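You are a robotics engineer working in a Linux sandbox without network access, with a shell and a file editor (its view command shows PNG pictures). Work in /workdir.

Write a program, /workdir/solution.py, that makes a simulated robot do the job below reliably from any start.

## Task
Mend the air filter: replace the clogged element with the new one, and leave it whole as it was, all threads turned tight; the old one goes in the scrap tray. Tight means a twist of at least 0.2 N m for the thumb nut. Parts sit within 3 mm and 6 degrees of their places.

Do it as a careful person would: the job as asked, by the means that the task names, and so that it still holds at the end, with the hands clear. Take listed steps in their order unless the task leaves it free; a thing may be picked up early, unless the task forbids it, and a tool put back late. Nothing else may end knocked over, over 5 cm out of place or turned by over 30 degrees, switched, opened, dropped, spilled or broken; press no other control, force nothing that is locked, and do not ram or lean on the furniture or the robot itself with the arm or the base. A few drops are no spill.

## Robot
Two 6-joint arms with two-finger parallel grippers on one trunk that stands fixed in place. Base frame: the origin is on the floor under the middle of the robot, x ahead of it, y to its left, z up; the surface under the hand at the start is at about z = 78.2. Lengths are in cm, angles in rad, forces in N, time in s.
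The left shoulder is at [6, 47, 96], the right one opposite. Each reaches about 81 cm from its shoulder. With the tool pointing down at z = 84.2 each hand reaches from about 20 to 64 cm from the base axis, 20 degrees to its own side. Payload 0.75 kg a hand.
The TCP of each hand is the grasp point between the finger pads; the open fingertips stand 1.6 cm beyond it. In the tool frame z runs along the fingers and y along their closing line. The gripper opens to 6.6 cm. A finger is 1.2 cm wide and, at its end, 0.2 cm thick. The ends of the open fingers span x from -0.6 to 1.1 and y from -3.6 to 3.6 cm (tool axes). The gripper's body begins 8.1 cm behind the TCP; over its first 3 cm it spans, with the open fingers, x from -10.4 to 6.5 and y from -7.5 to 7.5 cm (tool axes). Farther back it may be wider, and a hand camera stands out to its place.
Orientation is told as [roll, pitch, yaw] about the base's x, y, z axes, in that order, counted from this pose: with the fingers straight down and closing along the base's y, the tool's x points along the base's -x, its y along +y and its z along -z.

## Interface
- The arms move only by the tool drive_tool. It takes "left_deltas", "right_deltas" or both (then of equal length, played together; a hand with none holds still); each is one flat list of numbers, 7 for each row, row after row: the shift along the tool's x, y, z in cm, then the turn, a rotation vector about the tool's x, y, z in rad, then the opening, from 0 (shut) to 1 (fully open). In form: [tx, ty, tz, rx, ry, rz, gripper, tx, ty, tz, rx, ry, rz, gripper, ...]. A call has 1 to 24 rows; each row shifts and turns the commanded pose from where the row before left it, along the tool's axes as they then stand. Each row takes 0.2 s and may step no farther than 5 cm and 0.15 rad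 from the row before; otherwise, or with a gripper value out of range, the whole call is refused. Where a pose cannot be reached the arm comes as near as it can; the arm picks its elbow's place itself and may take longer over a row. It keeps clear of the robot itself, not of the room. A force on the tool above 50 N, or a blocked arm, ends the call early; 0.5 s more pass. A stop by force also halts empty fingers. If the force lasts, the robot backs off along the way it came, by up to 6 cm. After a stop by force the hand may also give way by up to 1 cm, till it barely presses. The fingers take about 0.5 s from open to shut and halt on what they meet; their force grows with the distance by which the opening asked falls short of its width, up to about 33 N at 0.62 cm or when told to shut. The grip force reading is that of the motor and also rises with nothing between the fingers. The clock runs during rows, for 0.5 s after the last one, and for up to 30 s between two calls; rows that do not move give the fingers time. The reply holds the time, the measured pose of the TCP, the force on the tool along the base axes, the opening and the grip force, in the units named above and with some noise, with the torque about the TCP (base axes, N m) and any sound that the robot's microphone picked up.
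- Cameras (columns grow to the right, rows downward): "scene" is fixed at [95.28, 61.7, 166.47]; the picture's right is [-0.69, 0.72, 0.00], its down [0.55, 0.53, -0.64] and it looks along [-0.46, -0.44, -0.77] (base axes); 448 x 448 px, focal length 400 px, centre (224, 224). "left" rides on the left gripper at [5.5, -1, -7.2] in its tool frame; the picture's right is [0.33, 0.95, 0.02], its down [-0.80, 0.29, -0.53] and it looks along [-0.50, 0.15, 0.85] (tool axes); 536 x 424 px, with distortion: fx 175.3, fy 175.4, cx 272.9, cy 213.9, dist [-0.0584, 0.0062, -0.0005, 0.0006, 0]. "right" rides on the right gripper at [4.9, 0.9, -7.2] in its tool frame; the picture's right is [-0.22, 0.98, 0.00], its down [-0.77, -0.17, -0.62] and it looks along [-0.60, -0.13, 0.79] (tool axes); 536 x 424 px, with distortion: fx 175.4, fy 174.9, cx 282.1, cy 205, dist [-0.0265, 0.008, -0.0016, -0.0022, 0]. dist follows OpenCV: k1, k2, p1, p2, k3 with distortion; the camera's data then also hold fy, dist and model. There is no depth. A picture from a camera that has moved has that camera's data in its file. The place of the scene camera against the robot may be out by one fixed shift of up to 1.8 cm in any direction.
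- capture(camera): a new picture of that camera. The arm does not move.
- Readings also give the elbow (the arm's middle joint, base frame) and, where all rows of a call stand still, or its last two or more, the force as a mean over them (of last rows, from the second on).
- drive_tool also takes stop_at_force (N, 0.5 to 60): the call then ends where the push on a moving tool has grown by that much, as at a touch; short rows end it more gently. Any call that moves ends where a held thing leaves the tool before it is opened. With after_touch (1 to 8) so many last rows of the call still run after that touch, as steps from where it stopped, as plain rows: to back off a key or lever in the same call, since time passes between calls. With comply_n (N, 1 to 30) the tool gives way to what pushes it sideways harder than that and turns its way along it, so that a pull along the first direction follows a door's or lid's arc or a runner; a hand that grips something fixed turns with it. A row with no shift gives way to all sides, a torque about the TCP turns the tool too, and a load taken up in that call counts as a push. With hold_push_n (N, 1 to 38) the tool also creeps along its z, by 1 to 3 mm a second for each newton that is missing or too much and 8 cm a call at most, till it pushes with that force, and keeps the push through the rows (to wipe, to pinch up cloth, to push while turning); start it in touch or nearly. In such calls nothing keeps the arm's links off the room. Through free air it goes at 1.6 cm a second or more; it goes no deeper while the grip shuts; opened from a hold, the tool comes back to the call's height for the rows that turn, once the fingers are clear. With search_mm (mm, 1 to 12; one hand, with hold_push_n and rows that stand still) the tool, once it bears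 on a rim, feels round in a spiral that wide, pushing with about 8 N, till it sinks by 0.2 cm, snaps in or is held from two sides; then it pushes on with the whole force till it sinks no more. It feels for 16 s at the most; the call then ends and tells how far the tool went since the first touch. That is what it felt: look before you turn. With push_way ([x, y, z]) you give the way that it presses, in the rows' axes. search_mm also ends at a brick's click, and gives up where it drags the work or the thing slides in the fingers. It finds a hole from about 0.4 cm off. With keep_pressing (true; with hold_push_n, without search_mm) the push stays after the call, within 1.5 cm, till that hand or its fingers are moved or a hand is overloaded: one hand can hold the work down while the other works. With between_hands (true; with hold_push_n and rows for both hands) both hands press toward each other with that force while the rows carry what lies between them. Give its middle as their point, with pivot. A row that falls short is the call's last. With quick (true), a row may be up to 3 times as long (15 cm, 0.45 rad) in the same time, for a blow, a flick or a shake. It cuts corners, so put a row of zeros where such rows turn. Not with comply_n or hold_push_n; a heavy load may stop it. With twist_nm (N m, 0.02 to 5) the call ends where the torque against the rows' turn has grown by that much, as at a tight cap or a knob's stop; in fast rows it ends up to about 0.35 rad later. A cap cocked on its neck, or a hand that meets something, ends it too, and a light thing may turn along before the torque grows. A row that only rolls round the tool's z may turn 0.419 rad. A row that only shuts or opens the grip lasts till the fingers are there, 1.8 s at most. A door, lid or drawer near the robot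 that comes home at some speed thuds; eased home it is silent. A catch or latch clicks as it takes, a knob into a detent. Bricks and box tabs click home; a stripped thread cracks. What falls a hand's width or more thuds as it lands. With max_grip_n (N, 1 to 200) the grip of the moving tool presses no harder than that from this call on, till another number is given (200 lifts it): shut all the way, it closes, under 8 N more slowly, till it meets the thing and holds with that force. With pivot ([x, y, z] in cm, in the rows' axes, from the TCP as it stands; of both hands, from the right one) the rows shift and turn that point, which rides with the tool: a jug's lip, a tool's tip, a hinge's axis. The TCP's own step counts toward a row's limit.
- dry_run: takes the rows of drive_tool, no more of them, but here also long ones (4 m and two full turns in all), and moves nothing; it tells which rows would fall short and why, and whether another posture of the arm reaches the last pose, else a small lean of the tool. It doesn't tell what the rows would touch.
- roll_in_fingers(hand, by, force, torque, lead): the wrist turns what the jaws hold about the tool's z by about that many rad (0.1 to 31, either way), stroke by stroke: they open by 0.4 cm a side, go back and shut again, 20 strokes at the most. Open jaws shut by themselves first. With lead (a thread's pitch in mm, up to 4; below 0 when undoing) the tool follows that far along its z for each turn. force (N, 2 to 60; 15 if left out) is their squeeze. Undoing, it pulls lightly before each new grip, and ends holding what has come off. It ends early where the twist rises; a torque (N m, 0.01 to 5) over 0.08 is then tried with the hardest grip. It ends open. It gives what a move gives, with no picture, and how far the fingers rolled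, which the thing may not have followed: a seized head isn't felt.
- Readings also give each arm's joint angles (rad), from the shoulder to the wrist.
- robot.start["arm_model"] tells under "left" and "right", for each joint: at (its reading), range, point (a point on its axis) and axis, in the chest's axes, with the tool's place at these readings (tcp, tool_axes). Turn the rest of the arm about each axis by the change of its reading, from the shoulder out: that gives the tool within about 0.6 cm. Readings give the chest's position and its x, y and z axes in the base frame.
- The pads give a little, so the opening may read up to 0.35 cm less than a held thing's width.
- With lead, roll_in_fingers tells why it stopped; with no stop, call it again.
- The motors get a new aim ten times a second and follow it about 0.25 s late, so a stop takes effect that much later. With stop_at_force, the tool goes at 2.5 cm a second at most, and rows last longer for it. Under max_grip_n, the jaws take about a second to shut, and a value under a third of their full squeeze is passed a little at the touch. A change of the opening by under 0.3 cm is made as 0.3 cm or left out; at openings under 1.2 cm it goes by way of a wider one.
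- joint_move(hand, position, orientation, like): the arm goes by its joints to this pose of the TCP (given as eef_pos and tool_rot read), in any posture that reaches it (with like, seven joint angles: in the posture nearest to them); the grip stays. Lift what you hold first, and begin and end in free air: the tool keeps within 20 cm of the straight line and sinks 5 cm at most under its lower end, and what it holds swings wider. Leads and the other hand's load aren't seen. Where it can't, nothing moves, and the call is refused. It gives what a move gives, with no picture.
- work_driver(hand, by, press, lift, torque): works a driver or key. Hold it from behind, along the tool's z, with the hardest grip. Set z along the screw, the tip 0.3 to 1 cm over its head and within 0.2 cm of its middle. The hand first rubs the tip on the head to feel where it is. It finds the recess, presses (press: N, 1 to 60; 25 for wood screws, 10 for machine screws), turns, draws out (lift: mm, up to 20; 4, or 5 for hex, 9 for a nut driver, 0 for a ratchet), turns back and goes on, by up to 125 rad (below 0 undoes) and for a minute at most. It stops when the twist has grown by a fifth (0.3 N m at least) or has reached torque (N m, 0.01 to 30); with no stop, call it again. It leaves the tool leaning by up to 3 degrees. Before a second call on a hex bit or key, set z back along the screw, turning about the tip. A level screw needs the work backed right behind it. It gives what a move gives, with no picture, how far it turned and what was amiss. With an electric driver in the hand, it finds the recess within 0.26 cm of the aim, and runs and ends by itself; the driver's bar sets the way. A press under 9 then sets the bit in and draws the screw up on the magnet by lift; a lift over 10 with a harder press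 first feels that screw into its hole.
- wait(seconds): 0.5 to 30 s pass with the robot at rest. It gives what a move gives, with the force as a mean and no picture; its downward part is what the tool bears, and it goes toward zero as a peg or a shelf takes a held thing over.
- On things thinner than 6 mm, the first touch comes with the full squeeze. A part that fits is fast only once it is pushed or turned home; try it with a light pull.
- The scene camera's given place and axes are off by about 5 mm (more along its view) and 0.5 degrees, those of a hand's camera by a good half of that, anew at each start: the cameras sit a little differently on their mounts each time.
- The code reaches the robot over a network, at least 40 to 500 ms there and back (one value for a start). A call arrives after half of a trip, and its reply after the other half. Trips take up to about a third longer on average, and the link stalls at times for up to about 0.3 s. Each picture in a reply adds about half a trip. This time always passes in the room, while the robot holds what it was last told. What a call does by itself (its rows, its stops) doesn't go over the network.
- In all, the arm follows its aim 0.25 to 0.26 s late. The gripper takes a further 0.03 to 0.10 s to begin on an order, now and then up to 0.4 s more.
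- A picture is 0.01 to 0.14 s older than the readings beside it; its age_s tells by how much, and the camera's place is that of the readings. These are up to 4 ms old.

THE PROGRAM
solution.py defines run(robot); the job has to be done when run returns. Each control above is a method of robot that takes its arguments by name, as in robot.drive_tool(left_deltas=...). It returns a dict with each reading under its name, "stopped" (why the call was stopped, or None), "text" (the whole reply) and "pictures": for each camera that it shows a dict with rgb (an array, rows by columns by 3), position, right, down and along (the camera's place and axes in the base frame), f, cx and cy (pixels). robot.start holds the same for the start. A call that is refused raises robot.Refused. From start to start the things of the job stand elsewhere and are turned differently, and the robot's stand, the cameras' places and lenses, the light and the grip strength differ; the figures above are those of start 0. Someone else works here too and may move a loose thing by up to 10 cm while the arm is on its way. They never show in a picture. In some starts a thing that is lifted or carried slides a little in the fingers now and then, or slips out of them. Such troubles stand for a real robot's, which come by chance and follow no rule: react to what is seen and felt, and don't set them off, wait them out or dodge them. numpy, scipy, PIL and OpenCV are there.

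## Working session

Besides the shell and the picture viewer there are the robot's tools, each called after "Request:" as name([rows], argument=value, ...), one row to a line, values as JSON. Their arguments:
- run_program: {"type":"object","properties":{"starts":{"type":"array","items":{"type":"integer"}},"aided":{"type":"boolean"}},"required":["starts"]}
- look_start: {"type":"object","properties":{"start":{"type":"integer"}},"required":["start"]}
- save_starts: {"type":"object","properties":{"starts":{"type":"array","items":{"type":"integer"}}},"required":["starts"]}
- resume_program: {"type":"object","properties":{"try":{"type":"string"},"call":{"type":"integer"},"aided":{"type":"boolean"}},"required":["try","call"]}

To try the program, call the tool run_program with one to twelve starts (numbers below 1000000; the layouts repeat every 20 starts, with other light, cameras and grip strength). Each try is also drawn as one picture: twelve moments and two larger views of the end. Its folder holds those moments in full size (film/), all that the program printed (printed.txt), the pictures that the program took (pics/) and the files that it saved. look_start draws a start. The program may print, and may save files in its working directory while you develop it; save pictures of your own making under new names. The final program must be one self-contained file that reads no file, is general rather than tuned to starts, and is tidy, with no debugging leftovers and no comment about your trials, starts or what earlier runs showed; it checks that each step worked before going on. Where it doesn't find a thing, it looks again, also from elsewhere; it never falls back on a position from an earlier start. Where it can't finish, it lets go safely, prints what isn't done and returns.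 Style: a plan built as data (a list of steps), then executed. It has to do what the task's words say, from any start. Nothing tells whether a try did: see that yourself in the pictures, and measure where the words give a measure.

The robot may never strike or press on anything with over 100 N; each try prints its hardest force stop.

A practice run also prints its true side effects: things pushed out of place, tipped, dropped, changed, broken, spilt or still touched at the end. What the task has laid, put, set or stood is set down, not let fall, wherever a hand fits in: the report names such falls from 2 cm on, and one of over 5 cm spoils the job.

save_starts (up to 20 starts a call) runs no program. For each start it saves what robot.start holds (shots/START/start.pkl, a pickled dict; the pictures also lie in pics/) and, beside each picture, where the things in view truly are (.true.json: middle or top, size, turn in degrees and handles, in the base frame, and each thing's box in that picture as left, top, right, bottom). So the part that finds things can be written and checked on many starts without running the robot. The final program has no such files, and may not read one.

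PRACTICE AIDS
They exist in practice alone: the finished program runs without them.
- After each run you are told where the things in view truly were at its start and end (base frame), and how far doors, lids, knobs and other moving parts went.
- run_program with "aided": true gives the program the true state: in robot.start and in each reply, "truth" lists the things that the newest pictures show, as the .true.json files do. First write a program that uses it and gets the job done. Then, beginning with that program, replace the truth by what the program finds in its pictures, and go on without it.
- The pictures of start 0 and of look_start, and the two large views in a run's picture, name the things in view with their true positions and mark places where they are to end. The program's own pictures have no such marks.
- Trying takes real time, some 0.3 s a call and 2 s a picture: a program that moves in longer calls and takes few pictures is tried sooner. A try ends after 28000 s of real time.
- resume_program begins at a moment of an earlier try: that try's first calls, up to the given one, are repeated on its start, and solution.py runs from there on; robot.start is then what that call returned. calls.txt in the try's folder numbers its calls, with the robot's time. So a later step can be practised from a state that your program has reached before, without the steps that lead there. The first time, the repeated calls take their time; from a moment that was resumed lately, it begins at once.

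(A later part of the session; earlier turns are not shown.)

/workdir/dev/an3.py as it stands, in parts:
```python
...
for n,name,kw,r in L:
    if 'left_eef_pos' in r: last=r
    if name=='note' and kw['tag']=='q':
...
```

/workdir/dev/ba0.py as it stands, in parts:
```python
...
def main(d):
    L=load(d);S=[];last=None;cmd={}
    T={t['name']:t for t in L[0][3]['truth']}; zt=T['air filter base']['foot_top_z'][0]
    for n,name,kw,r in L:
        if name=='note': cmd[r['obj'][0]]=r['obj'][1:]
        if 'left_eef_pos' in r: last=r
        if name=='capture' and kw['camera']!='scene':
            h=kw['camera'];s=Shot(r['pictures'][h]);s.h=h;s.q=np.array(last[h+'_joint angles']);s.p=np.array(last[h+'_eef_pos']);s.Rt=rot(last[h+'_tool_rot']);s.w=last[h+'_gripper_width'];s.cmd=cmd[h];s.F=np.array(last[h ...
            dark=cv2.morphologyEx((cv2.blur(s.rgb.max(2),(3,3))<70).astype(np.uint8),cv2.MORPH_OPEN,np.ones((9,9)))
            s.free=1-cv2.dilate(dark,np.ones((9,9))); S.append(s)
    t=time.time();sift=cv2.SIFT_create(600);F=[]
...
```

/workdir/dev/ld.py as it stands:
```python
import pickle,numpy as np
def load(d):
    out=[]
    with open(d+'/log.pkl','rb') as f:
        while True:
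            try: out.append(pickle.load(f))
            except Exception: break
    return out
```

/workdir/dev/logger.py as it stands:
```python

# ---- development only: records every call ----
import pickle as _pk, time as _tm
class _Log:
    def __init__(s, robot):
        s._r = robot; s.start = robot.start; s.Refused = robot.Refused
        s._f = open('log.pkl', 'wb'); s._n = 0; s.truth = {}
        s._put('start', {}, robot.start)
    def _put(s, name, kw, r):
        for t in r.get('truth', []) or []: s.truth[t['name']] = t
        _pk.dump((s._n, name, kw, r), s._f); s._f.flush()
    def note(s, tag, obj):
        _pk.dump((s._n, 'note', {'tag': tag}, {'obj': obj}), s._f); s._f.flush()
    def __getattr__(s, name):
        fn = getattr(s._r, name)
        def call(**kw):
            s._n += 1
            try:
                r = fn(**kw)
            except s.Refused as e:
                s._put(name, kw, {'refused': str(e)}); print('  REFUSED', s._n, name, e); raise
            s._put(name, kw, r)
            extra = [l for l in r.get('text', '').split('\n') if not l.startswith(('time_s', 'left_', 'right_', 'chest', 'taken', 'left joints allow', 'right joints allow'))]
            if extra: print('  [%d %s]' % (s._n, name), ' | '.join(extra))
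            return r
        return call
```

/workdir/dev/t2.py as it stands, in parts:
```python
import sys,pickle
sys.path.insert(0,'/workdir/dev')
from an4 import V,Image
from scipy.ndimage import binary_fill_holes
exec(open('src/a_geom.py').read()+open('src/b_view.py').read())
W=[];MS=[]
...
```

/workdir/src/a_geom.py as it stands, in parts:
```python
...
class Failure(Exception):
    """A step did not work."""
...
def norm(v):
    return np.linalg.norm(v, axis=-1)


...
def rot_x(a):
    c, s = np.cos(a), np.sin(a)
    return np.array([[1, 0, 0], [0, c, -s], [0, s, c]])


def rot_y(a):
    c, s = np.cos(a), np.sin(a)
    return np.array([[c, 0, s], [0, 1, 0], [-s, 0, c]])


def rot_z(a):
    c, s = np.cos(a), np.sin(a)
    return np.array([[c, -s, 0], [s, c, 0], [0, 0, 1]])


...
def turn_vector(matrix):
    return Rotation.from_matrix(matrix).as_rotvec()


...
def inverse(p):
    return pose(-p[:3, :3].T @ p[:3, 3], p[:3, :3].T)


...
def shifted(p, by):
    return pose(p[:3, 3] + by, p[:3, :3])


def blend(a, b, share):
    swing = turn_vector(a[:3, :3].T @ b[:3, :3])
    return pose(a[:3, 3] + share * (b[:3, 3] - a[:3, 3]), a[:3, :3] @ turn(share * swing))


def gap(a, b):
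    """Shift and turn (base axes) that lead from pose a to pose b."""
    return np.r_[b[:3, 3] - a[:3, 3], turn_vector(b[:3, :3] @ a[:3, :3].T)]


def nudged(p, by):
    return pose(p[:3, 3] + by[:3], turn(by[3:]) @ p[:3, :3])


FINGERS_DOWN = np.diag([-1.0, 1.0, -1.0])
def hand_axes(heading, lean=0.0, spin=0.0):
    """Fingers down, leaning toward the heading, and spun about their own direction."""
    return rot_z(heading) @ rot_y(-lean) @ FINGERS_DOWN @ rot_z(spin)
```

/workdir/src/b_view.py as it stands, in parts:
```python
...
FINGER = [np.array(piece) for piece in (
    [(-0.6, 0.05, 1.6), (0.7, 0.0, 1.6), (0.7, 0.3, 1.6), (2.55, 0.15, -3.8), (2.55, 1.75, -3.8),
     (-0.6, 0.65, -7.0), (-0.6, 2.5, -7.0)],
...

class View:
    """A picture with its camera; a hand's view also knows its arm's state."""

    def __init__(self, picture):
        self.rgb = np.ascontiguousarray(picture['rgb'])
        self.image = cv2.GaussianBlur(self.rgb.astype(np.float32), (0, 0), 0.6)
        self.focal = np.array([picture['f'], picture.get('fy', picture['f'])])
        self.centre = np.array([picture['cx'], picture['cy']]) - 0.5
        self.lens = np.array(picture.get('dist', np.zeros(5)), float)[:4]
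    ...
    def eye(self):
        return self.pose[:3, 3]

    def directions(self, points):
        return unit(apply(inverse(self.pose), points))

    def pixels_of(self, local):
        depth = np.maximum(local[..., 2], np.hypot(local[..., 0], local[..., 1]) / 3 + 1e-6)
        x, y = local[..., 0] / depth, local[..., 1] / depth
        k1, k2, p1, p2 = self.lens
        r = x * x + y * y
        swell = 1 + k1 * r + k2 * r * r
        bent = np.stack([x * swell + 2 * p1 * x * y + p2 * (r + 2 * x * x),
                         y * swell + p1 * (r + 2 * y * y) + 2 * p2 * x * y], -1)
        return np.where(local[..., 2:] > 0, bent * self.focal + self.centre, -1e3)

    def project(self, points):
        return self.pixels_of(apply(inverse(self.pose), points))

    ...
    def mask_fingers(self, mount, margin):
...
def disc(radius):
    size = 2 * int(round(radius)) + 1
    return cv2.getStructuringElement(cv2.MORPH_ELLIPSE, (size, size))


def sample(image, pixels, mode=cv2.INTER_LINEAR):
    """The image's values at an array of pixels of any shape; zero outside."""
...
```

View /workdir/pics/a.png

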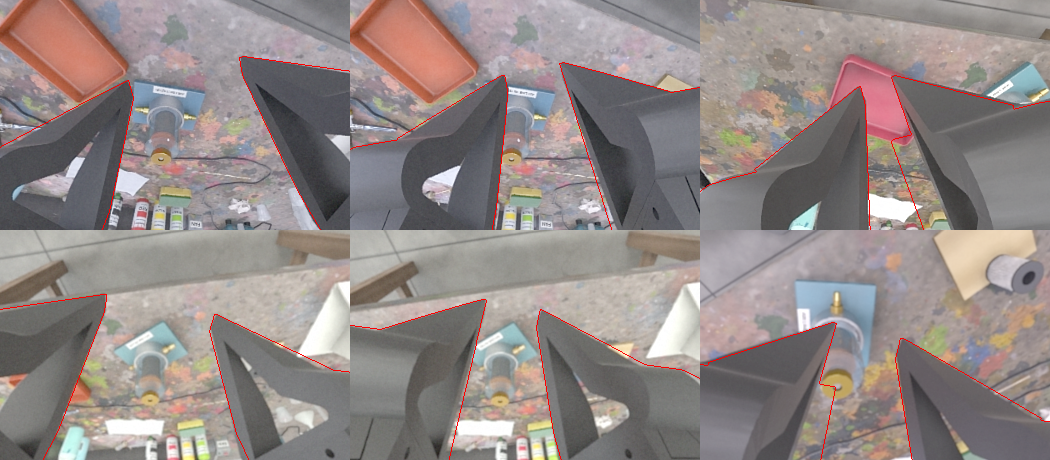

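```bash
cd /workdir && python3 - <<'EOF'
s=open('src/b_view.py').read()
a=s.index("    [(-0.6, 0.05, 1.6)");b=s.index("class View")
s=s[:a]+"""    [(-0.6, 0.15, 1.75), (0.7, 0.0, 1.75), (0.7, 0.25, 1.75), (2.3, 0.45, -3.95), (2.3, 2.1, -3.95),
     (-1.85, 0.4, -4.45), (-1.85, 2.0, -4.45)],
    [(2.4, 0.3, -4.2), (2.85, 0.2, -4.7), (2.85, 2.35, -4.7), (2.4, 2.35, -4.2), (3.1, 2.3, -5.6),
     (2.3, 0.4, -8.1), (2.3, 2.8, -8.1), (-1.2, 0.4, -8.1), (-1.2, 2.8, -8.1), (-1.85, 0.4, -4.45)])]


"""+s[b:]
open('src/b_view.py','w').write(s)
EOF
cat > src/c_arm.py <<'EOF'
# ---------------------------------------------------------------- arms

FULL_OPENING = 6.6
TIP = 1.6                                   # fingertips beyond the TCP
UPPER_ARM = np.array([6.0, 0.0, 30.0])      # shoulder to elbow with the shoulder at zero
FOREARM, HAND = 30.0, 19.97
FLANGE = np.array([[0, 0, 1.0], [0, 1, 0], [-1, 0, 0]])
STICTION = np.array([0.003, 0.009, 0.005, 0.001, 0.001, 0.003])   # lag of each joint
MAX_SPIN = 2.98
LEAST_ELBOW = 0.36                          # a little short of the straight arm


class Arm:
    """One arm, with its calibration and the pose that it was last told to take."""

    def __init__(self, robot, name):
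        self.robot, self.name = robot, name
        self.side = 1 if name == 'left' else -1
        self.signs = np.array([-self.side, 1, 1, -self.side, 1, -self.side])
        self.shoulder = np.add(robot.start['arm_model'][name]['point'][1],
                               np.round(robot.start['chest position'], 1))
        self.offsets, self.shift, self.flex = np.zeros(6), np.zeros(3), np.zeros(2)
        self.trim = np.zeros(6)
        self.reading = robot.start
        self.told_mount = inverse(self.read_pose) @ View(robot.start['pictures'][name]).told
        self.mount = self.told_mount.copy()
        self.command = None
        self.slack = np.zeros(6)
        self.grip = 1.0
        self.aim = self.pose

    # kinematics as the motors see them
    def chain(self, q):
        """Elbow, wrist and tool pose for these joint angles."""
        waist = rot_z(q[0])
        fore = waist @ rot_y(q[1] + q[2] - np.pi / 2)
        axes = fore @ rot_x(q[3]) @ rot_y(q[4]) @ rot_x(q[5]) @ FLANGE
        elbow = self.shoulder + waist @ rot_y(q[1]) @ UPPER_ARM
        wrist = elbow + FOREARM * fore[:, 0]
        return elbow, wrist, pose(wrist + HAND * axes[:, 2], axes)

    def forward(self, q):
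        return self.chain(q)[2]

    def solve(self, tool):
        wrist = tool[:3, 3] - HAND * tool[:3, 2] - self.shoulder
        span, upper = norm(wrist), norm(UPPER_ARM)
        heading, rise = np.arctan2(wrist[1], wrist[0]), np.arcsin(wrist[2] / span)
        above = np.arccos(np.clip((upper ** 2 + span ** 2 - FOREARM ** 2) / (2 * upper * span), -1, 1))
        below = np.arccos(np.clip((FOREARM ** 2 + span ** 2 - upper ** 2) / (2 * FOREARM * span), -1, 1))
        shoulder = np.arctan2(UPPER_ARM[2], UPPER_ARM[0]) - rise - above
        m = (rot_z(heading) @ rot_y(below - rise)).T @ tool[:3, :3] @ FLANGE.T
        return np.array([heading, shoulder, np.pi / 2 - shoulder - rise + below,
                         np.arctan2(m[1, 0], -m[2, 0]), np.arccos(np.clip(m[0, 0], -1, 1)),
                         np.arctan2(m[0, 1], m[0, 2])])

    @staticmethod
    def levers(q):
        """How hard gravity pulls on shoulder and elbow, about 1 at full stretch."""
        fore = np.sin(q[1] + q[2]) + 0.3 * np.sin(q[1] + q[2] + q[4])
        return np.array([0.5 * (np.sin(q[1] + 0.2) + fore), fore])

    def sag(self, q):
        return np.r_[0, self.levers(q) * [0.027, 0.0065], 0, 0.002, 0]

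    # calibrated kinematics
    def joint_errors(self, q):
        return self.offsets + np.r_[0, self.flex * self.levers(q), 0, 0, 0]

    def corrected(self, read, q):
        """Where the tool truly is when the motors read this pose and these angles."""
        true = shifted(self.forward(q + self.joint_errors(q)), self.shift)
        return true @ inverse(self.forward(q)) @ read

    def joints_for(self, tool):
        q = self.solve(shifted(nudged(tool, -self.trim), -self.shift))
        return q - self.joint_errors(q)

    def strain(self, tool):
        """0 for an easy pose, growing toward the joints' limits, infinite beyond them."""
        q = self.joints_for(tool)
        if not (LEAST_ELBOW < q[2] < 2.6 and -0.8 < q[1] < 1.19 and abs(q[3]) < 1.9
                and 0.3 < q[4] < 2.15 and abs(q[5]) < MAX_SPIN):
            return np.inf
        return 2 * max(0, 0.85 - q[2]) + 2 * max(0, 0.6 - q[4])

    # readings
    @property
    def read_pose(self):
        axes = Rotation.from_euler('xyz', self.reading[self.name + '_tool_rot']).as_matrix()
        return pose(self.reading[self.name + '_eef_pos'], axes @ FINGERS_DOWN)

    @property
    def joints(self):
        return self.signs * np.delete(self.reading[self.name + '_joint angles'], 2)

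    @property
    def pose(self):
        return nudged(self.corrected(self.read_pose, self.joints), self.trim)

    @property
    def opening(self):
        return self.reading[self.name + '_gripper_width']

    @property
    def twist(self):
        """Torque that works against a positive roll of the tool."""
        return -float(np.dot(self.reading[self.name + '_moment'], self.read_pose[:3, 2]))

    def heading_to(self, point):
        return float(np.arctan2(point[1] - self.shoulder[1], point[0] - self.shoulder[0]))

    def photo(self):
        view = View(self.robot.capture(camera=self.name)['pictures'][self.name])
        view.arm, view.joints, view.opening = self, self.joints, self.opening
        view.tool = self.read_pose
        self.place_view(view)
        return view

    def place_view(self, view):
        read = view.told @ inverse(self.told_mount)
        view.pose = nudged(self.corrected(read, view.joints), self.trim) @ self.mount
        view.mask_fingers(self.mount, 3)

    # motion
    def swing_to(self, tool):
        """Move through free air by the joints; this also fixes the commanded pose."""
        q = self.joints_for(tool)
        self.slack = np.clip(4 * (q - self.joints), -STICTION, STICTION)
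        command = self.forward(q - self.sag(q) + self.slack)
        angles = Rotation.from_matrix(command[:3, :3] @ FINGERS_DOWN).as_euler('xyz')
        self.reading = self.robot.joint_move(hand=self.name, position=command[:3, 3].tolist(),
                                             orientation=angles.tolist())
        self.command, self.aim = command, tool

    def follow(self, waypoints, speed=12.0, rate=0.6, grip=None, rest=1, bias=None, **options):
        """Drive through true poses; returns why the robot stopped early, or None."""
        if grip is not None:
            self.grip = float(np.clip(grip / FULL_OPENING, 0, 1))
        poses = []
        for start, goal in zip([self.aim] + list(waypoints), waypoints):
            way = gap(start, goal)
            count = int(max(1, np.ceil(5 * max(norm(way[:3]) / speed, norm(way[3:]) / rate))))
            poses += [blend(start, goal, (k + 1) / count) for k in range(count)]
        before = self.joints_for(self.aim)
        commands = []
        for tool in poses:
            q = self.joints_for(tool)
            self.slack = np.clip(self.slack + 4 * (q - before), -STICTION, STICTION)
            commands.append(self.forward(q - self.sag(q) + self.slack))
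            before = q
        self.aim = poses[-1]
        return self.send(commands + commands[-1:] * rest, **options)

    def send(self, commands, **options):
        rows = []
        for command in commands:
            step = inverse(self.command) @ command
            swing = turn_vector(step[:3, :3])
            rolls_only = norm(swing[:2]) + norm(step[:3, 3]) < 1e-6
            count = int(max(norm(step[:3, 3]) / 4.8, norm(swing) / (0.41 if rolls_only else 0.148))) + 1
            stages = [blend(self.command, command, k / count) for k in range(count + 1)]
            for a, b in zip(stages, stages[1:]):
                step = inverse(a) @ b
                rows.append(np.r_[step[:3, 3], turn_vector(step[:3, :3]), self.grip].round(6))
            self.command = command
        for batch in np.array_split(rows, (len(rows) + 23) // 24):
            self.reading = self.robot.drive_tool(**{self.name + '_deltas': batch.ravel().tolist()}, **options)
            stopped = self.reading['stopped'] or ('out of reach' if 'out of reach' in self.reading['text'] else None)
            if stopped:
                self.resume()
                return stopped
        return None

    def resume(self):
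        """Go on from where the arm is, after the robot changed the command by itself."""
        self.command = self.forward(self.joints - self.sag(self.joints) + self.slack)
        self.aim = self.pose

    def set_grip(self, opening, rows=4, **options):
        self.grip = float(np.clip(opening / FULL_OPENING, 0, 1))
        return self.send([self.command] * rows, **options)

    def move_by(self, shift, **options):
        return self.follow([shifted(self.aim, shift)], **options)

    def settle(self, goal, within=0.1, tries=6):
        """Work off what friction and sag leave between the tool and its goal."""
        for _ in range(tries):
            error = gap(self.pose, goal)
            if norm(error[:2]) < within and abs(error[2]) < 1.5 * within and norm(error[3:]) < 0.012:
                return True
            self.follow([nudged(self.aim, 0.8 * error)], speed=4)
        return False


EOF
cat > src/d_bench.py <<'EOF'
# ---------------------------------------------------------------- the bench top

CELL = 0.125
MAP_CORNER = np.array([18.0, -56.0])
MAP_SHAPE = (896, 496)
ROUGH_BENCH_HEIGHT = 78.2


class Bench:
    """A map of the bench top's pattern, which tells where a picture was truly taken."""

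    def __init__(self):
        self.height = ROUGH_BENCH_HEIGHT
        self.cells = np.stack(np.meshgrid(np.arange(MAP_SHAPE[1]), np.arange(MAP_SHAPE[0])), -1)
        self.pattern = self.bare = self.colours = self.seen = self.marks = None

    def points(self, cells, above=0.0):
        flat = MAP_CORNER + CELL * np.asarray(cells, float)
        return np.concatenate([flat, np.full_like(flat[..., :1], self.height + above)], -1)

    @staticmethod
    def cells_of(points):
        return (np.asarray(points)[..., :2] - MAP_CORNER) / CELL

    def from_above(self, view):
        """The view's colours laid onto the map, and the cells that it covers."""
        reach = 1.5 * (view.eye[2] - self.height) + 2
        near = norm(self.cells - self.cells_of(view.eye)) < reach / CELL
        pixels = np.full(MAP_SHAPE + (2,), -9, np.float32)
        pixels[near] = view.project(self.points(self.cells[near]))
        clear = cv2.erode(view.clear, disc(4))
        return (cv2.remap(view.image, pixels, None, cv2.INTER_LINEAR),
                cv2.remap(clear, pixels, None, cv2.INTER_NEAREST))

    def texture(self, view):
        colours, covered = self.from_above(view)
        weight = covered.astype(np.float32)

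        def smooth(values, width):
            return (cv2.GaussianBlur(values * weight, (0, 0), width)
                    / (cv2.GaussianBlur(weight, (0, 0), width) + 1e-4))

        grey = np.log(colours.mean(2) + 10)
        detail = smooth(grey, 0.9) - smooth(grey, 5)
        detail /= np.sqrt(smooth(detail ** 2, 8) + 0.015 ** 2)
        return np.clip(128 + 45 * detail * weight, 0, 255).astype(np.uint8), cv2.erode(covered, disc(7))

    @staticmethod
    def track(source, target, cells, levels):
        if cells is None or len(cells) == 0:
            return np.zeros((0, 2)), np.zeros((0, 2))
        found, ok, error = cv2.calcOpticalFlowPyrLK(source, target, cells, None, winSize=(19, 19), maxLevel=levels)
        good = (ok.ravel() > 0) & (error.ravel() < 20)
        return cells[good, 0], found[good, 0]

    def survey(self, views, arms):
        """Match the views with each other, calibrate the arms by them and draw the map."""
        def sights(i, j, a, b):
            return i, j, views[i].directions(self.points(a)), views[j].directions(self.points(b))

        features = [cv2.SIFT_create(700).detectAndCompute(*self.texture(view)) for view in views]
        pairs = []
        for i, j in itertools.combinations(range(len(views)), 2):
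            if min(len(features[i][0]), len(features[j][0])) < 16:
                continue
            matches = [a for a, b in cv2.BFMatcher().knnMatch(features[i][1], features[j][1], k=2)
                       if a.distance < 0.75 * b.distance]
            if len(matches) < 16:
                continue
            a = np.array([features[i][0][m.queryIdx].pt for m in matches])
            b = np.array([features[j][0][m.trainIdx].pt for m in matches])
            flat = (cv2.findHomography(a, b, cv2.RANSAC, 2.0)[1].ravel() > 0) & (norm(a - b) < 10 / CELL)
            if flat.sum() > 15:
                pairs.append(sights(i, j, a[flat], b[flat]))
        if len(pairs) < 2 * len(views):
            raise Failure('the bench shows too little pattern to calibrate the arms')
        self.adjust(views, pairs, 0.15)
        textures = [self.texture(view) for view in views]
        fine = []
        for i, j, _, _ in pairs:
            corners = cv2.goodFeaturesToTrack(textures[i][0], 250, 0.05, 10, blockSize=9,
                                              mask=textures[i][1] * textures[j][1])
            fine.append(sights(i, j, *self.track(textures[i][0], textures[j][0], corners, 1)))
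        self.adjust(views, fine, 0.04)
        linked = [views[k] for k in sorted({k for pair in pairs for k in pair[:2]})]
        self.calibrate(linked, arms)
        for view in views:
            matched = view.pose
            view.arm.place_view(view)
            if view in linked and norm(gap(matched, view.pose)[:3]) < 0.3:
                view.pose = matched
        self.draw(views)

    def adjust(self, views, pairs, noise):
        """Shift and turn the cameras until matched sights meet on the bench top."""
        count = len(views)
        first = np.array([view.eye for view in views])
        heights = np.tile([0, 0, 1.0, 0, 0, 0], count)
        for stage in range(9):
            drift = np.c_[[view.eye for view in views] - first, np.zeros((count, 3))].ravel()
            normal = np.eye(6 * count) + 1e6 * np.outer(heights, heights)
            slope = normal @ drift
            for i, j, *sights in pairs:
                spots, derivatives = [], []
                for view, local, sign in zip((views[i], views[j]), sights, (1, -1)):
                    rays = local @ view.pose[:3, :3].T
                    rays *= (self.height - view.eye[2]) / rays[:, 2:]
                    slide = np.zeros((len(rays), 2, 3))
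                    slide[:, :, :2], slide[:, :, 2] = np.eye(2), -rays[:, :2] / rays[:, 2:]
                    spots.append((view.eye + rays)[:, :2])
                    derivatives += [sign * slide, sign * np.cross(rays[:, None], slide)]
                miss = spots[0] - spots[1]
                weight = 1 / noise / (1 + (norm(miss) / (noise * (1 + 20 * 0.4 ** stage))) ** 2)
                rows = (np.concatenate(derivatives, 2) * weight[:, None, None]).reshape(-1, 12)
                index = np.r_[6 * i:6 * i + 6, 6 * j:6 * j + 6]
                normal[np.ix_(index, index)] += rows.T @ rows
                slope[index] += rows.T @ (miss * weight[:, None]).ravel()
            for view, step in zip(views, -np.linalg.solve(normal, slope).reshape(count, 6)):
                view.pose = nudged(view.pose, step)

    def calibrate(self, views, arms):
        """Fit joint offsets and camera mounts, and tie the map to the base frame."""
        spread = np.r_[np.tile(np.repeat([0.05, 1.5, 0.3, 0.006, 0.015], [6, 3, 3, 3, 2]), 2), 3, 3, 3, 0.1, 0.1]
        middle = np.array([40.0, 0.0, self.height])
        matched = [view.pose for view in views]
        reads = [view.told @ inverse(view.arm.told_mount) for view in views]

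        def misses(x, weights):
            values = x * spread
            for arm, v in zip(arms, values[:34].reshape(2, 17)):
                arm.offsets, arm.shift, arm.flex = v[:6], v[6:9], v[15:]
                arm.mount = nudged(arm.told_mount, v[9:15])
            swivel, out = rot_z(values[37]), []
            for view, camera, read in zip(views, matched, reads):
                view.pose = pose(middle + values[34:37] + (1 + values[38]) * swivel @ (camera[:3, 3] - middle),
                                 swivel @ camera[:3, :3])
                tool = view.arm.corrected(read, view.joints)
                out.append(np.r_[gap(view.pose, tool @ view.arm.mount) / np.repeat([0.02, 0.0006], 3),
                                 (tool[:3, 3] - read[:3, 3]) / 1.0])
            return np.r_[(np.array(out) * weights[:, None]).ravel(), x]

        x, weights = np.zeros(len(spread)), np.ones(len(views))
        for _ in range(3):
            x = least_squares(misses, x, args=(weights,), method='lm', max_nfev=400).x
            errors = norm(misses(x, np.ones(len(views)))[:-len(x)].reshape(-1, 9)[:, :6])
            weights = 1 / np.hypot(1, errors / (2 * np.median(errors) + 1)) ** 2
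        if np.median(errors) > 12:
            raise Failure('the arms could not be calibrated')
        self.height += x[36] * spread[36]
        self.errors = errors  #DEV

    def draw(self, views):
        """The map: the pattern, the colours, and where all views agree on a bare top."""
        textures = [self.texture(view) for view in views]
        details = np.array([(image.astype(np.float32) - 128) * covered for image, covered in textures])
        covers = np.array([covered for _, covered in textures], np.float32)
        weights = covers
        for _ in range(3):
            total = (details * weights).sum(0)
            agreement = np.array([likeness(d, total - d * w, 4) for d, w in zip(details, weights)]) * covers
            weights = np.clip(agreement, 0.05, 1) ** 4 * covers
        self.pattern = (128 + (details * weights).sum(0) / (weights.sum(0) + 1e-9)).astype(np.uint8)
        self.seen = covers.sum(0)
        agreeing = (agreement > 0.75).sum(0)
        self.bare = ((agreeing >= 3) & (agreeing >= 0.4 * self.seen)).astype(np.uint8)
        self.marks = cv2.goodFeaturesToTrack(self.pattern, 4000, 0.03, 7, blockSize=9,
                                             mask=cv2.erode(self.bare, disc(5)))
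        colours = np.zeros(MAP_SHAPE + (3,), np.float32)
        weights = weights + 0.1 * covers
        for view, weight in zip(views, weights):
            colours += self.from_above(view)[0] * weight[..., None]
        self.colours = colours / (weights.sum(0)[..., None] + 1e-9)

    def locate(self, view):
        """Put a view's camera where the pattern shows it to be; tells whether that worked."""
        guess = view.pose
        for levels in (2, 0):
            image, covered = self.texture(view)
            marks = self.marks[sample(covered, self.marks[:, 0], cv2.INTER_NEAREST) > 0]
            known, found = self.track(self.pattern, image, marks, levels)
            if len(known) < 25:
                view.pose = guess
                return False
            points, pixels = self.points(known), view.project(self.points(found))

            def misses(step):
                view.pose = nudged(guess, step)
                return np.r_[(view.project(points) - pixels).ravel() / 0.3, step / np.repeat([0.15, 0.006], 3)]

            fit = least_squares(misses, np.zeros(6), loss='soft_l1', x_scale=np.repeat([1, 0.05], 3))
            fit = least_squares(misses, fit.x, loss='cauchy', x_scale=np.repeat([1, 0.05], 3))
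            view.pose = nudged(guess, fit.x)
        agreeing = (norm(fit.fun[:-6].reshape(-1, 2)) < 2.5).sum()
        view.stats = (len(known), int(agreeing), fit.x)  #DEV
        if agreeing < max(25, 0.4 * len(known)) or norm(fit.x[:3]) > 1.0:
            view.pose = guess
            return False
        return True


def likeness(a, b, width):
    """Local correlation of two patterns that vary about zero."""
    def smooth(values):
        return cv2.GaussianBlur(values, (0, 0), width)
    return smooth(a * b) / np.sqrt(smooth(a * a) * smooth(b * b) + 1e-12)


EOF
cat > dev/e3.py <<'EOF'
SURVEY=[(40,24,102,0,0.5),(48,20,101,.15,-.9),(51,12,100,.5,0),(46,4,101,.45,1.0),(40,-3,101,.4,-.5),(35,6,101,0,1.9),(36,12,100,0,0.4),(36,12,100,0,-1.6),(29,16,101,-.35,0)]
def survey(robot):
    arms=[Arm(robot,'left'),Arm(robot,'right')];views=[]
    def rest(a):
        p=[26,27*a.side,108];return pose(p,hand_axes(a.heading_to(p)))
    for a in arms:
        a.swing_to(rest(a))
    for a in arms:
        vs=[]
        for x,y,z,lean,spin in SURVEY:
            p=[x,a.side*y-(0 if a.side>0 else 4)-2,z];g=pose(p,hand_axes(a.heading_to(p),lean,-a.side*spin))
            if not np.isfinite(a.strain(g)): print('unreachable',a.name,p);continue
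            a.swing_to(g);a.set_grip(6.6,1);vs.append(a.photo())
        ms=[inverse(v.tool)@v.told for v in vs]
        a.told_mount=pose(np.mean([m[:3,3] for m in ms],0),Rotation.from_matrix([m[:3,:3] for m in ms]).mean().as_matrix())
        views+=vs;a.swing_to(rest(a))
    return arms,views
def run(robot):
    robot=_Log(robot)
    arms,views=survey(robot)
    robot.capture(camera='scene')
EOF
cat src/a_geom.py src/b_view.py src/c_arm.py src/d_bench.py dev/logger.py dev/e3.py > solution.py
```

```text
(no output)
```

Request:
run_program(starts=[17], aided=true)

```text
start 17: the program ran to its end; ended at 58 s after 59 calls; force stops 0; side effects: none; picture: runs/006_start17/film.png
truly, at the start (base frame, cm): air filter base middle [44.6, -3.4, 84.8], turned -48.0 degrees; new element middle [42.5, 20.9, 81.6], turned -13.0 degrees; element retainer middle [44.6, -3.4, 88.5], turned -48.0 degrees; filter bowl middle [44.6, -3.4, 86.2], turned -48.0 degrees; thumb nut middle [44.6, -3.4, 90.7], turned -68.0 degrees; clogged element middle [44.6, -3.4, 85.1], turned -48.0 degrees; scrap top [35.5, -28.3, 78.9], turned -93.0 degrees; spares board middle [47.7, 13.4, 79.0], turned -101.0 degrees; scrap tray middle [35.5, -28.3, 80.0], turned -93.0 degrees; air filter leaflet middle [42.9, 46.7, 91.1], turned -91.0 degrees; used cotton swab middle [66.0, 10.4, 78.7], turned -88.0 degrees
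truly, at the end (base frame, cm): air filter base middle [44.6, -3.4, 84.8], turned -48.0 degrees; new element middle [42.5, 20.9, 81.6], turned -13.0 degrees; element retainer middle [44.6, -3.4, 88.5], turned -48.0 degrees; filter bowl middle [44.6, -3.4, 86.2], turned -48.0 degrees; thumb nut middle [44.6, -3.4, 90.7], turned -68.0 degrees; clogged element middle [44.6, -3.4, 85.1], turned -48.0 degrees; scrap top [35.5, -28.3, 78.9], turned -93.0 degrees; scrap tray middle [35.5, -28.3, 80.0], turned -93.0 degrees; air filter leaflet middle [42.9, 46.7, 91.1], turned -91.0 degrees; spares board middle [47.7, 13.4, 79.0], turned -101.0 degrees
truly, parts that move: airbrush needle stop turns from 0 (shut) to 360 (open) degrees: 0 at the start, 0 to 0 on the way, 0 at the end; airbrush paint lever turns from 0 (shut) to 22 (open) degrees: -0 at the start, -0 to -0 on the way, -0 at the end; airbrush air button slides from 0 (shut) to 2 (open) mm: -0 at the start, -0 to -0 on the way, -0 at the end
```

```bash
cd /workdir && cat >> dev/e3.py <<'EOF'
    a=arms[0];p=[30,20,108];a.swing_to(pose(p,hand_axes(a.heading_to(p),0,-2.0)));a.set_grip(6.6,1);a.photo()
EOF
cat src/a_geom.py src/b_view.py src/c_arm.py src/d_bench.py dev/logger.py dev/e3.py > solution.py
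cat > dev/off.py <<'EOF'
import sys,glob,pickle,time,types
sys.path.insert(0,'/workdir/dev')
from ld import load
from PIL import Image
for f in sorted(glob.glob('/workdir/src/*.py')): exec(compile(open(f).read(),f,'exec'))
np.set_printoptions(precision=2,suppress=True,linewidth=200)
def replay(d):
    L=load(d);rb=types.SimpleNamespace(start=L[0][3]);arms={h:Arm(rb,h) for h in ('left','right')};views=[];T={}
    for n,name,kw,r in L:
        for t in r.get('truth') or []: T[t['name']]=t
        if 'left_eef_pos' in r:
            for a in arms.values(): a.reading=r
        if name=='capture' and kw['camera']!='scene':
            rb.capture=lambda camera:r;v=arms[kw['camera']].photo();v.call=n;v.truth=dict(T);views.append(v)
    for a in arms.values():
        ms=[inverse(v.tool)@v.told for v in views if v.arm is a][:9]
        a.told_mount=pose(np.mean([m[:3,3] for m in ms],0),Rotation.from_matrix([m[:3,:3] for m in ms]).mean().as_matrix());a.robot=None;a.reading=None
    return list(arms.values()),views,T
EOF
cat > dev/t3.py <<'EOF'
from off import *
for d in sys.argv[1:]:
    arms,views,T=replay(d);views=views[:18];t=time.time();b=Bench();b.survey(views,arms)
    print(d,len(views),'%.1fs'%(time.time()-t),'h %.2f'%b.height,T['air filter base']['foot_top_z'][0],'err',np.median(b.errors).round(1),b.errors.max().round(1),[np.degrees(a.offsets).round(1) for a in arms],len(b.marks),{k:T.get('air filter leaflet',{}).get(k) for k in ('centre','size','yaw')})
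    pickle.dump((arms,views,T,b),open(d+'/sv.pkl','wb'))
for v in views[::4]:
    print(b.locate(v),getattr(v,'stats',None))
Image.fromarray(np.hstack([b.colours.astype(np.uint8),np.dstack([b.pattern]*3)//(2-b.bare[...,None])])).save('pics/a.png')
EOF
python3 dev/t3.py runs/006_start17
```

```text
runs/006_start17 18 8.3s h 78.70 78.5 err 2.6 6.6 [array([-0.3, -0.2,  1. ,  1.3, -0.7, -1. ]), array([-1.4, -0.4,  0.1,  4.8,  2.5,  0.7])] 1181 {'centre': [42.9, 46.7, 91.1], 'size': [39.8, 18.2, 25.1], 'yaw': -91.0}
True (368, 364, array([ 0.01, -0.01,  0.01,  0.  ,  0.  ,  0.  ]))
True (442, 441, array([-0., -0., -0.,  0., -0.,  0.]))
True (423, 418, array([ 0.01, -0.  ,  0.01,  0.  ,  0.  ,  0.  ]))
True (498, 493, array([ 0.01, -0.  ,  0.01,  0.  ,  0.  , -0.  ]))
True (296, 294, array([-0.01,  0.  , -0.  ,  0.  , -0.  , -0.  ]))
```

View /workdir/pics/a.png

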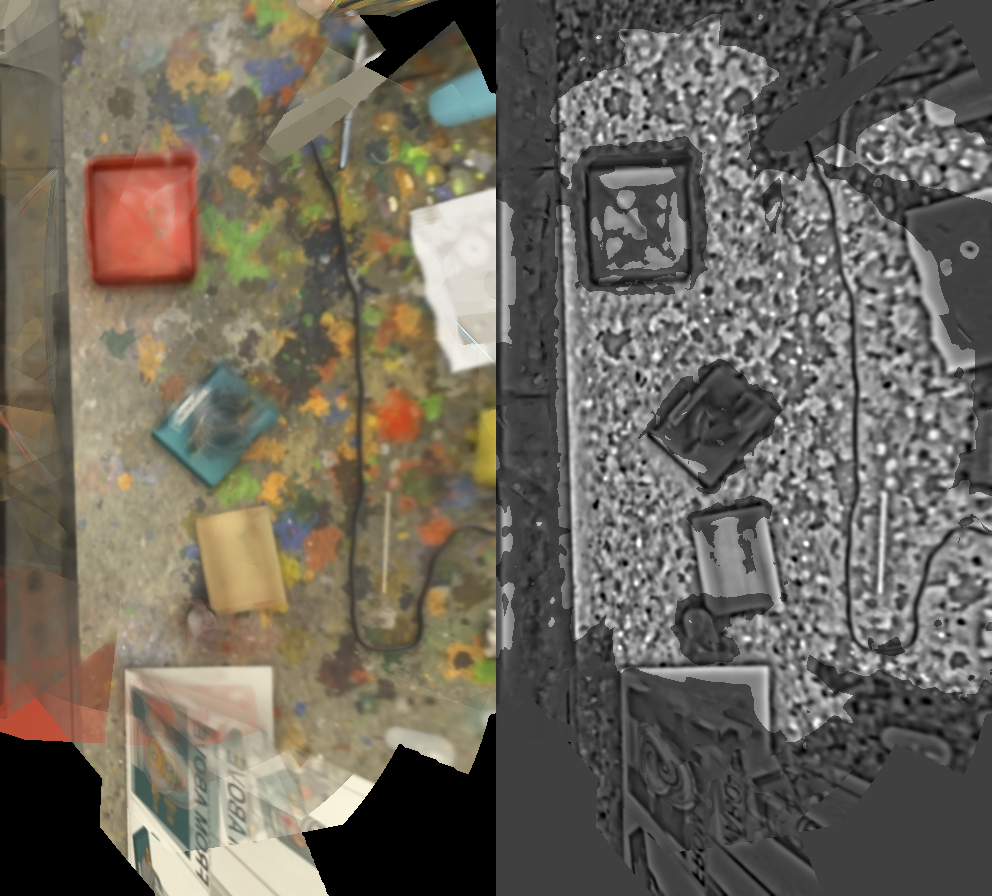

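```bash
cd /workdir && python3 - <<'EOF'
s=open('src/b_view.py').read()
s=s.replace("r = x * x + y * y\n","r = np.minimum(x * x + y * y, 4.5)\n").replace("/ 3 + 1e-6","/ 5 + 1e-6")
open('src/b_view.py','w').write(s)
EOF
cat src/a_geom.py src/b_view.py src/c_arm.py src/d_bench.py dev/logger.py dev/e3.py > solution.py; python3 -c "
import pickle
for s in range(0,20,2):
    d=pickle.load(open(f'shots/{s}/start.pkl','rb'))
    print([(p['f'],p['dist'][:2].tolist(),p['rgb'].shape[:2],p['along'].round(2).tolist()) for c,p in d['pictures'].items() if c!='scene'])
"
```

```text
[(175.4, [-0.0265, 0.008], (424, 536), [0.59, -0.14, -0.79]), (175.3, [-0.0584, 0.0062], (424, 536), [0.49, 0.17, -0.85])]
[(161.5, [-0.0022, 0.0084], (424, 536), [0.58, -0.15, -0.8]), (173.9, [-0.0392, 0.0212], (424, 536), [0.58, 0.19, -0.79])]
[(174.0, [0.0017, -0.0001], (424, 536), [0.59, -0.21, -0.78]), (185.3, [-0.0508, 0.0055], (424, 536), [0.56, 0.15, -0.82])]
[(169.1, [-0.0436, 0.0083], (424, 536), [0.61, -0.18, -0.77]), (236.9, [-0.0601, -0.0008], (424, 536), [0.6, 0.2, -0.77])]
[(204.0, [-0.0251, 0.003], (424, 536), [0.61, -0.22, -0.76]), (188.2, [-0.0659, 0.0312], (424, 536), [0.61, 0.24, -0.76])]
[(242.8, [-0.0115, -0.0151], (424, 536), [0.51, -0.15, -0.84]), (181.6, [-0.0297, 0.0155], (424, 536), [0.62, 0.15, -0.77])]
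[(259.5, [-0.0358, -0.0099], (424, 536), [0.57, -0.23, -0.79]), (178.9, [-0.0355, 0.0092], (424, 536), [0.52, 0.14, -0.84])]
[(224.6, [-0.0335, -0.0042], (424, 536), [0.6, -0.22, -0.77]), (189.7, [-0.0279, 0.0129], (424, 536), [0.54, 0.13, -0.83])]
[(163.4, [-0.0036, 0.0056], (424, 536), [0.57, -0.2, -0.79]), (261.4, [-0.0567, -0.0062], (424, 536), [0.54, 0.15, -0.83])]
[(252.0, [-0.0305, -0.0101], (424, 536), [0.57, -0.22, -0.79]), (199.9, [-0.0478, 0.0074], (424, 536), [0.64, 0.11, -0.76])]
```

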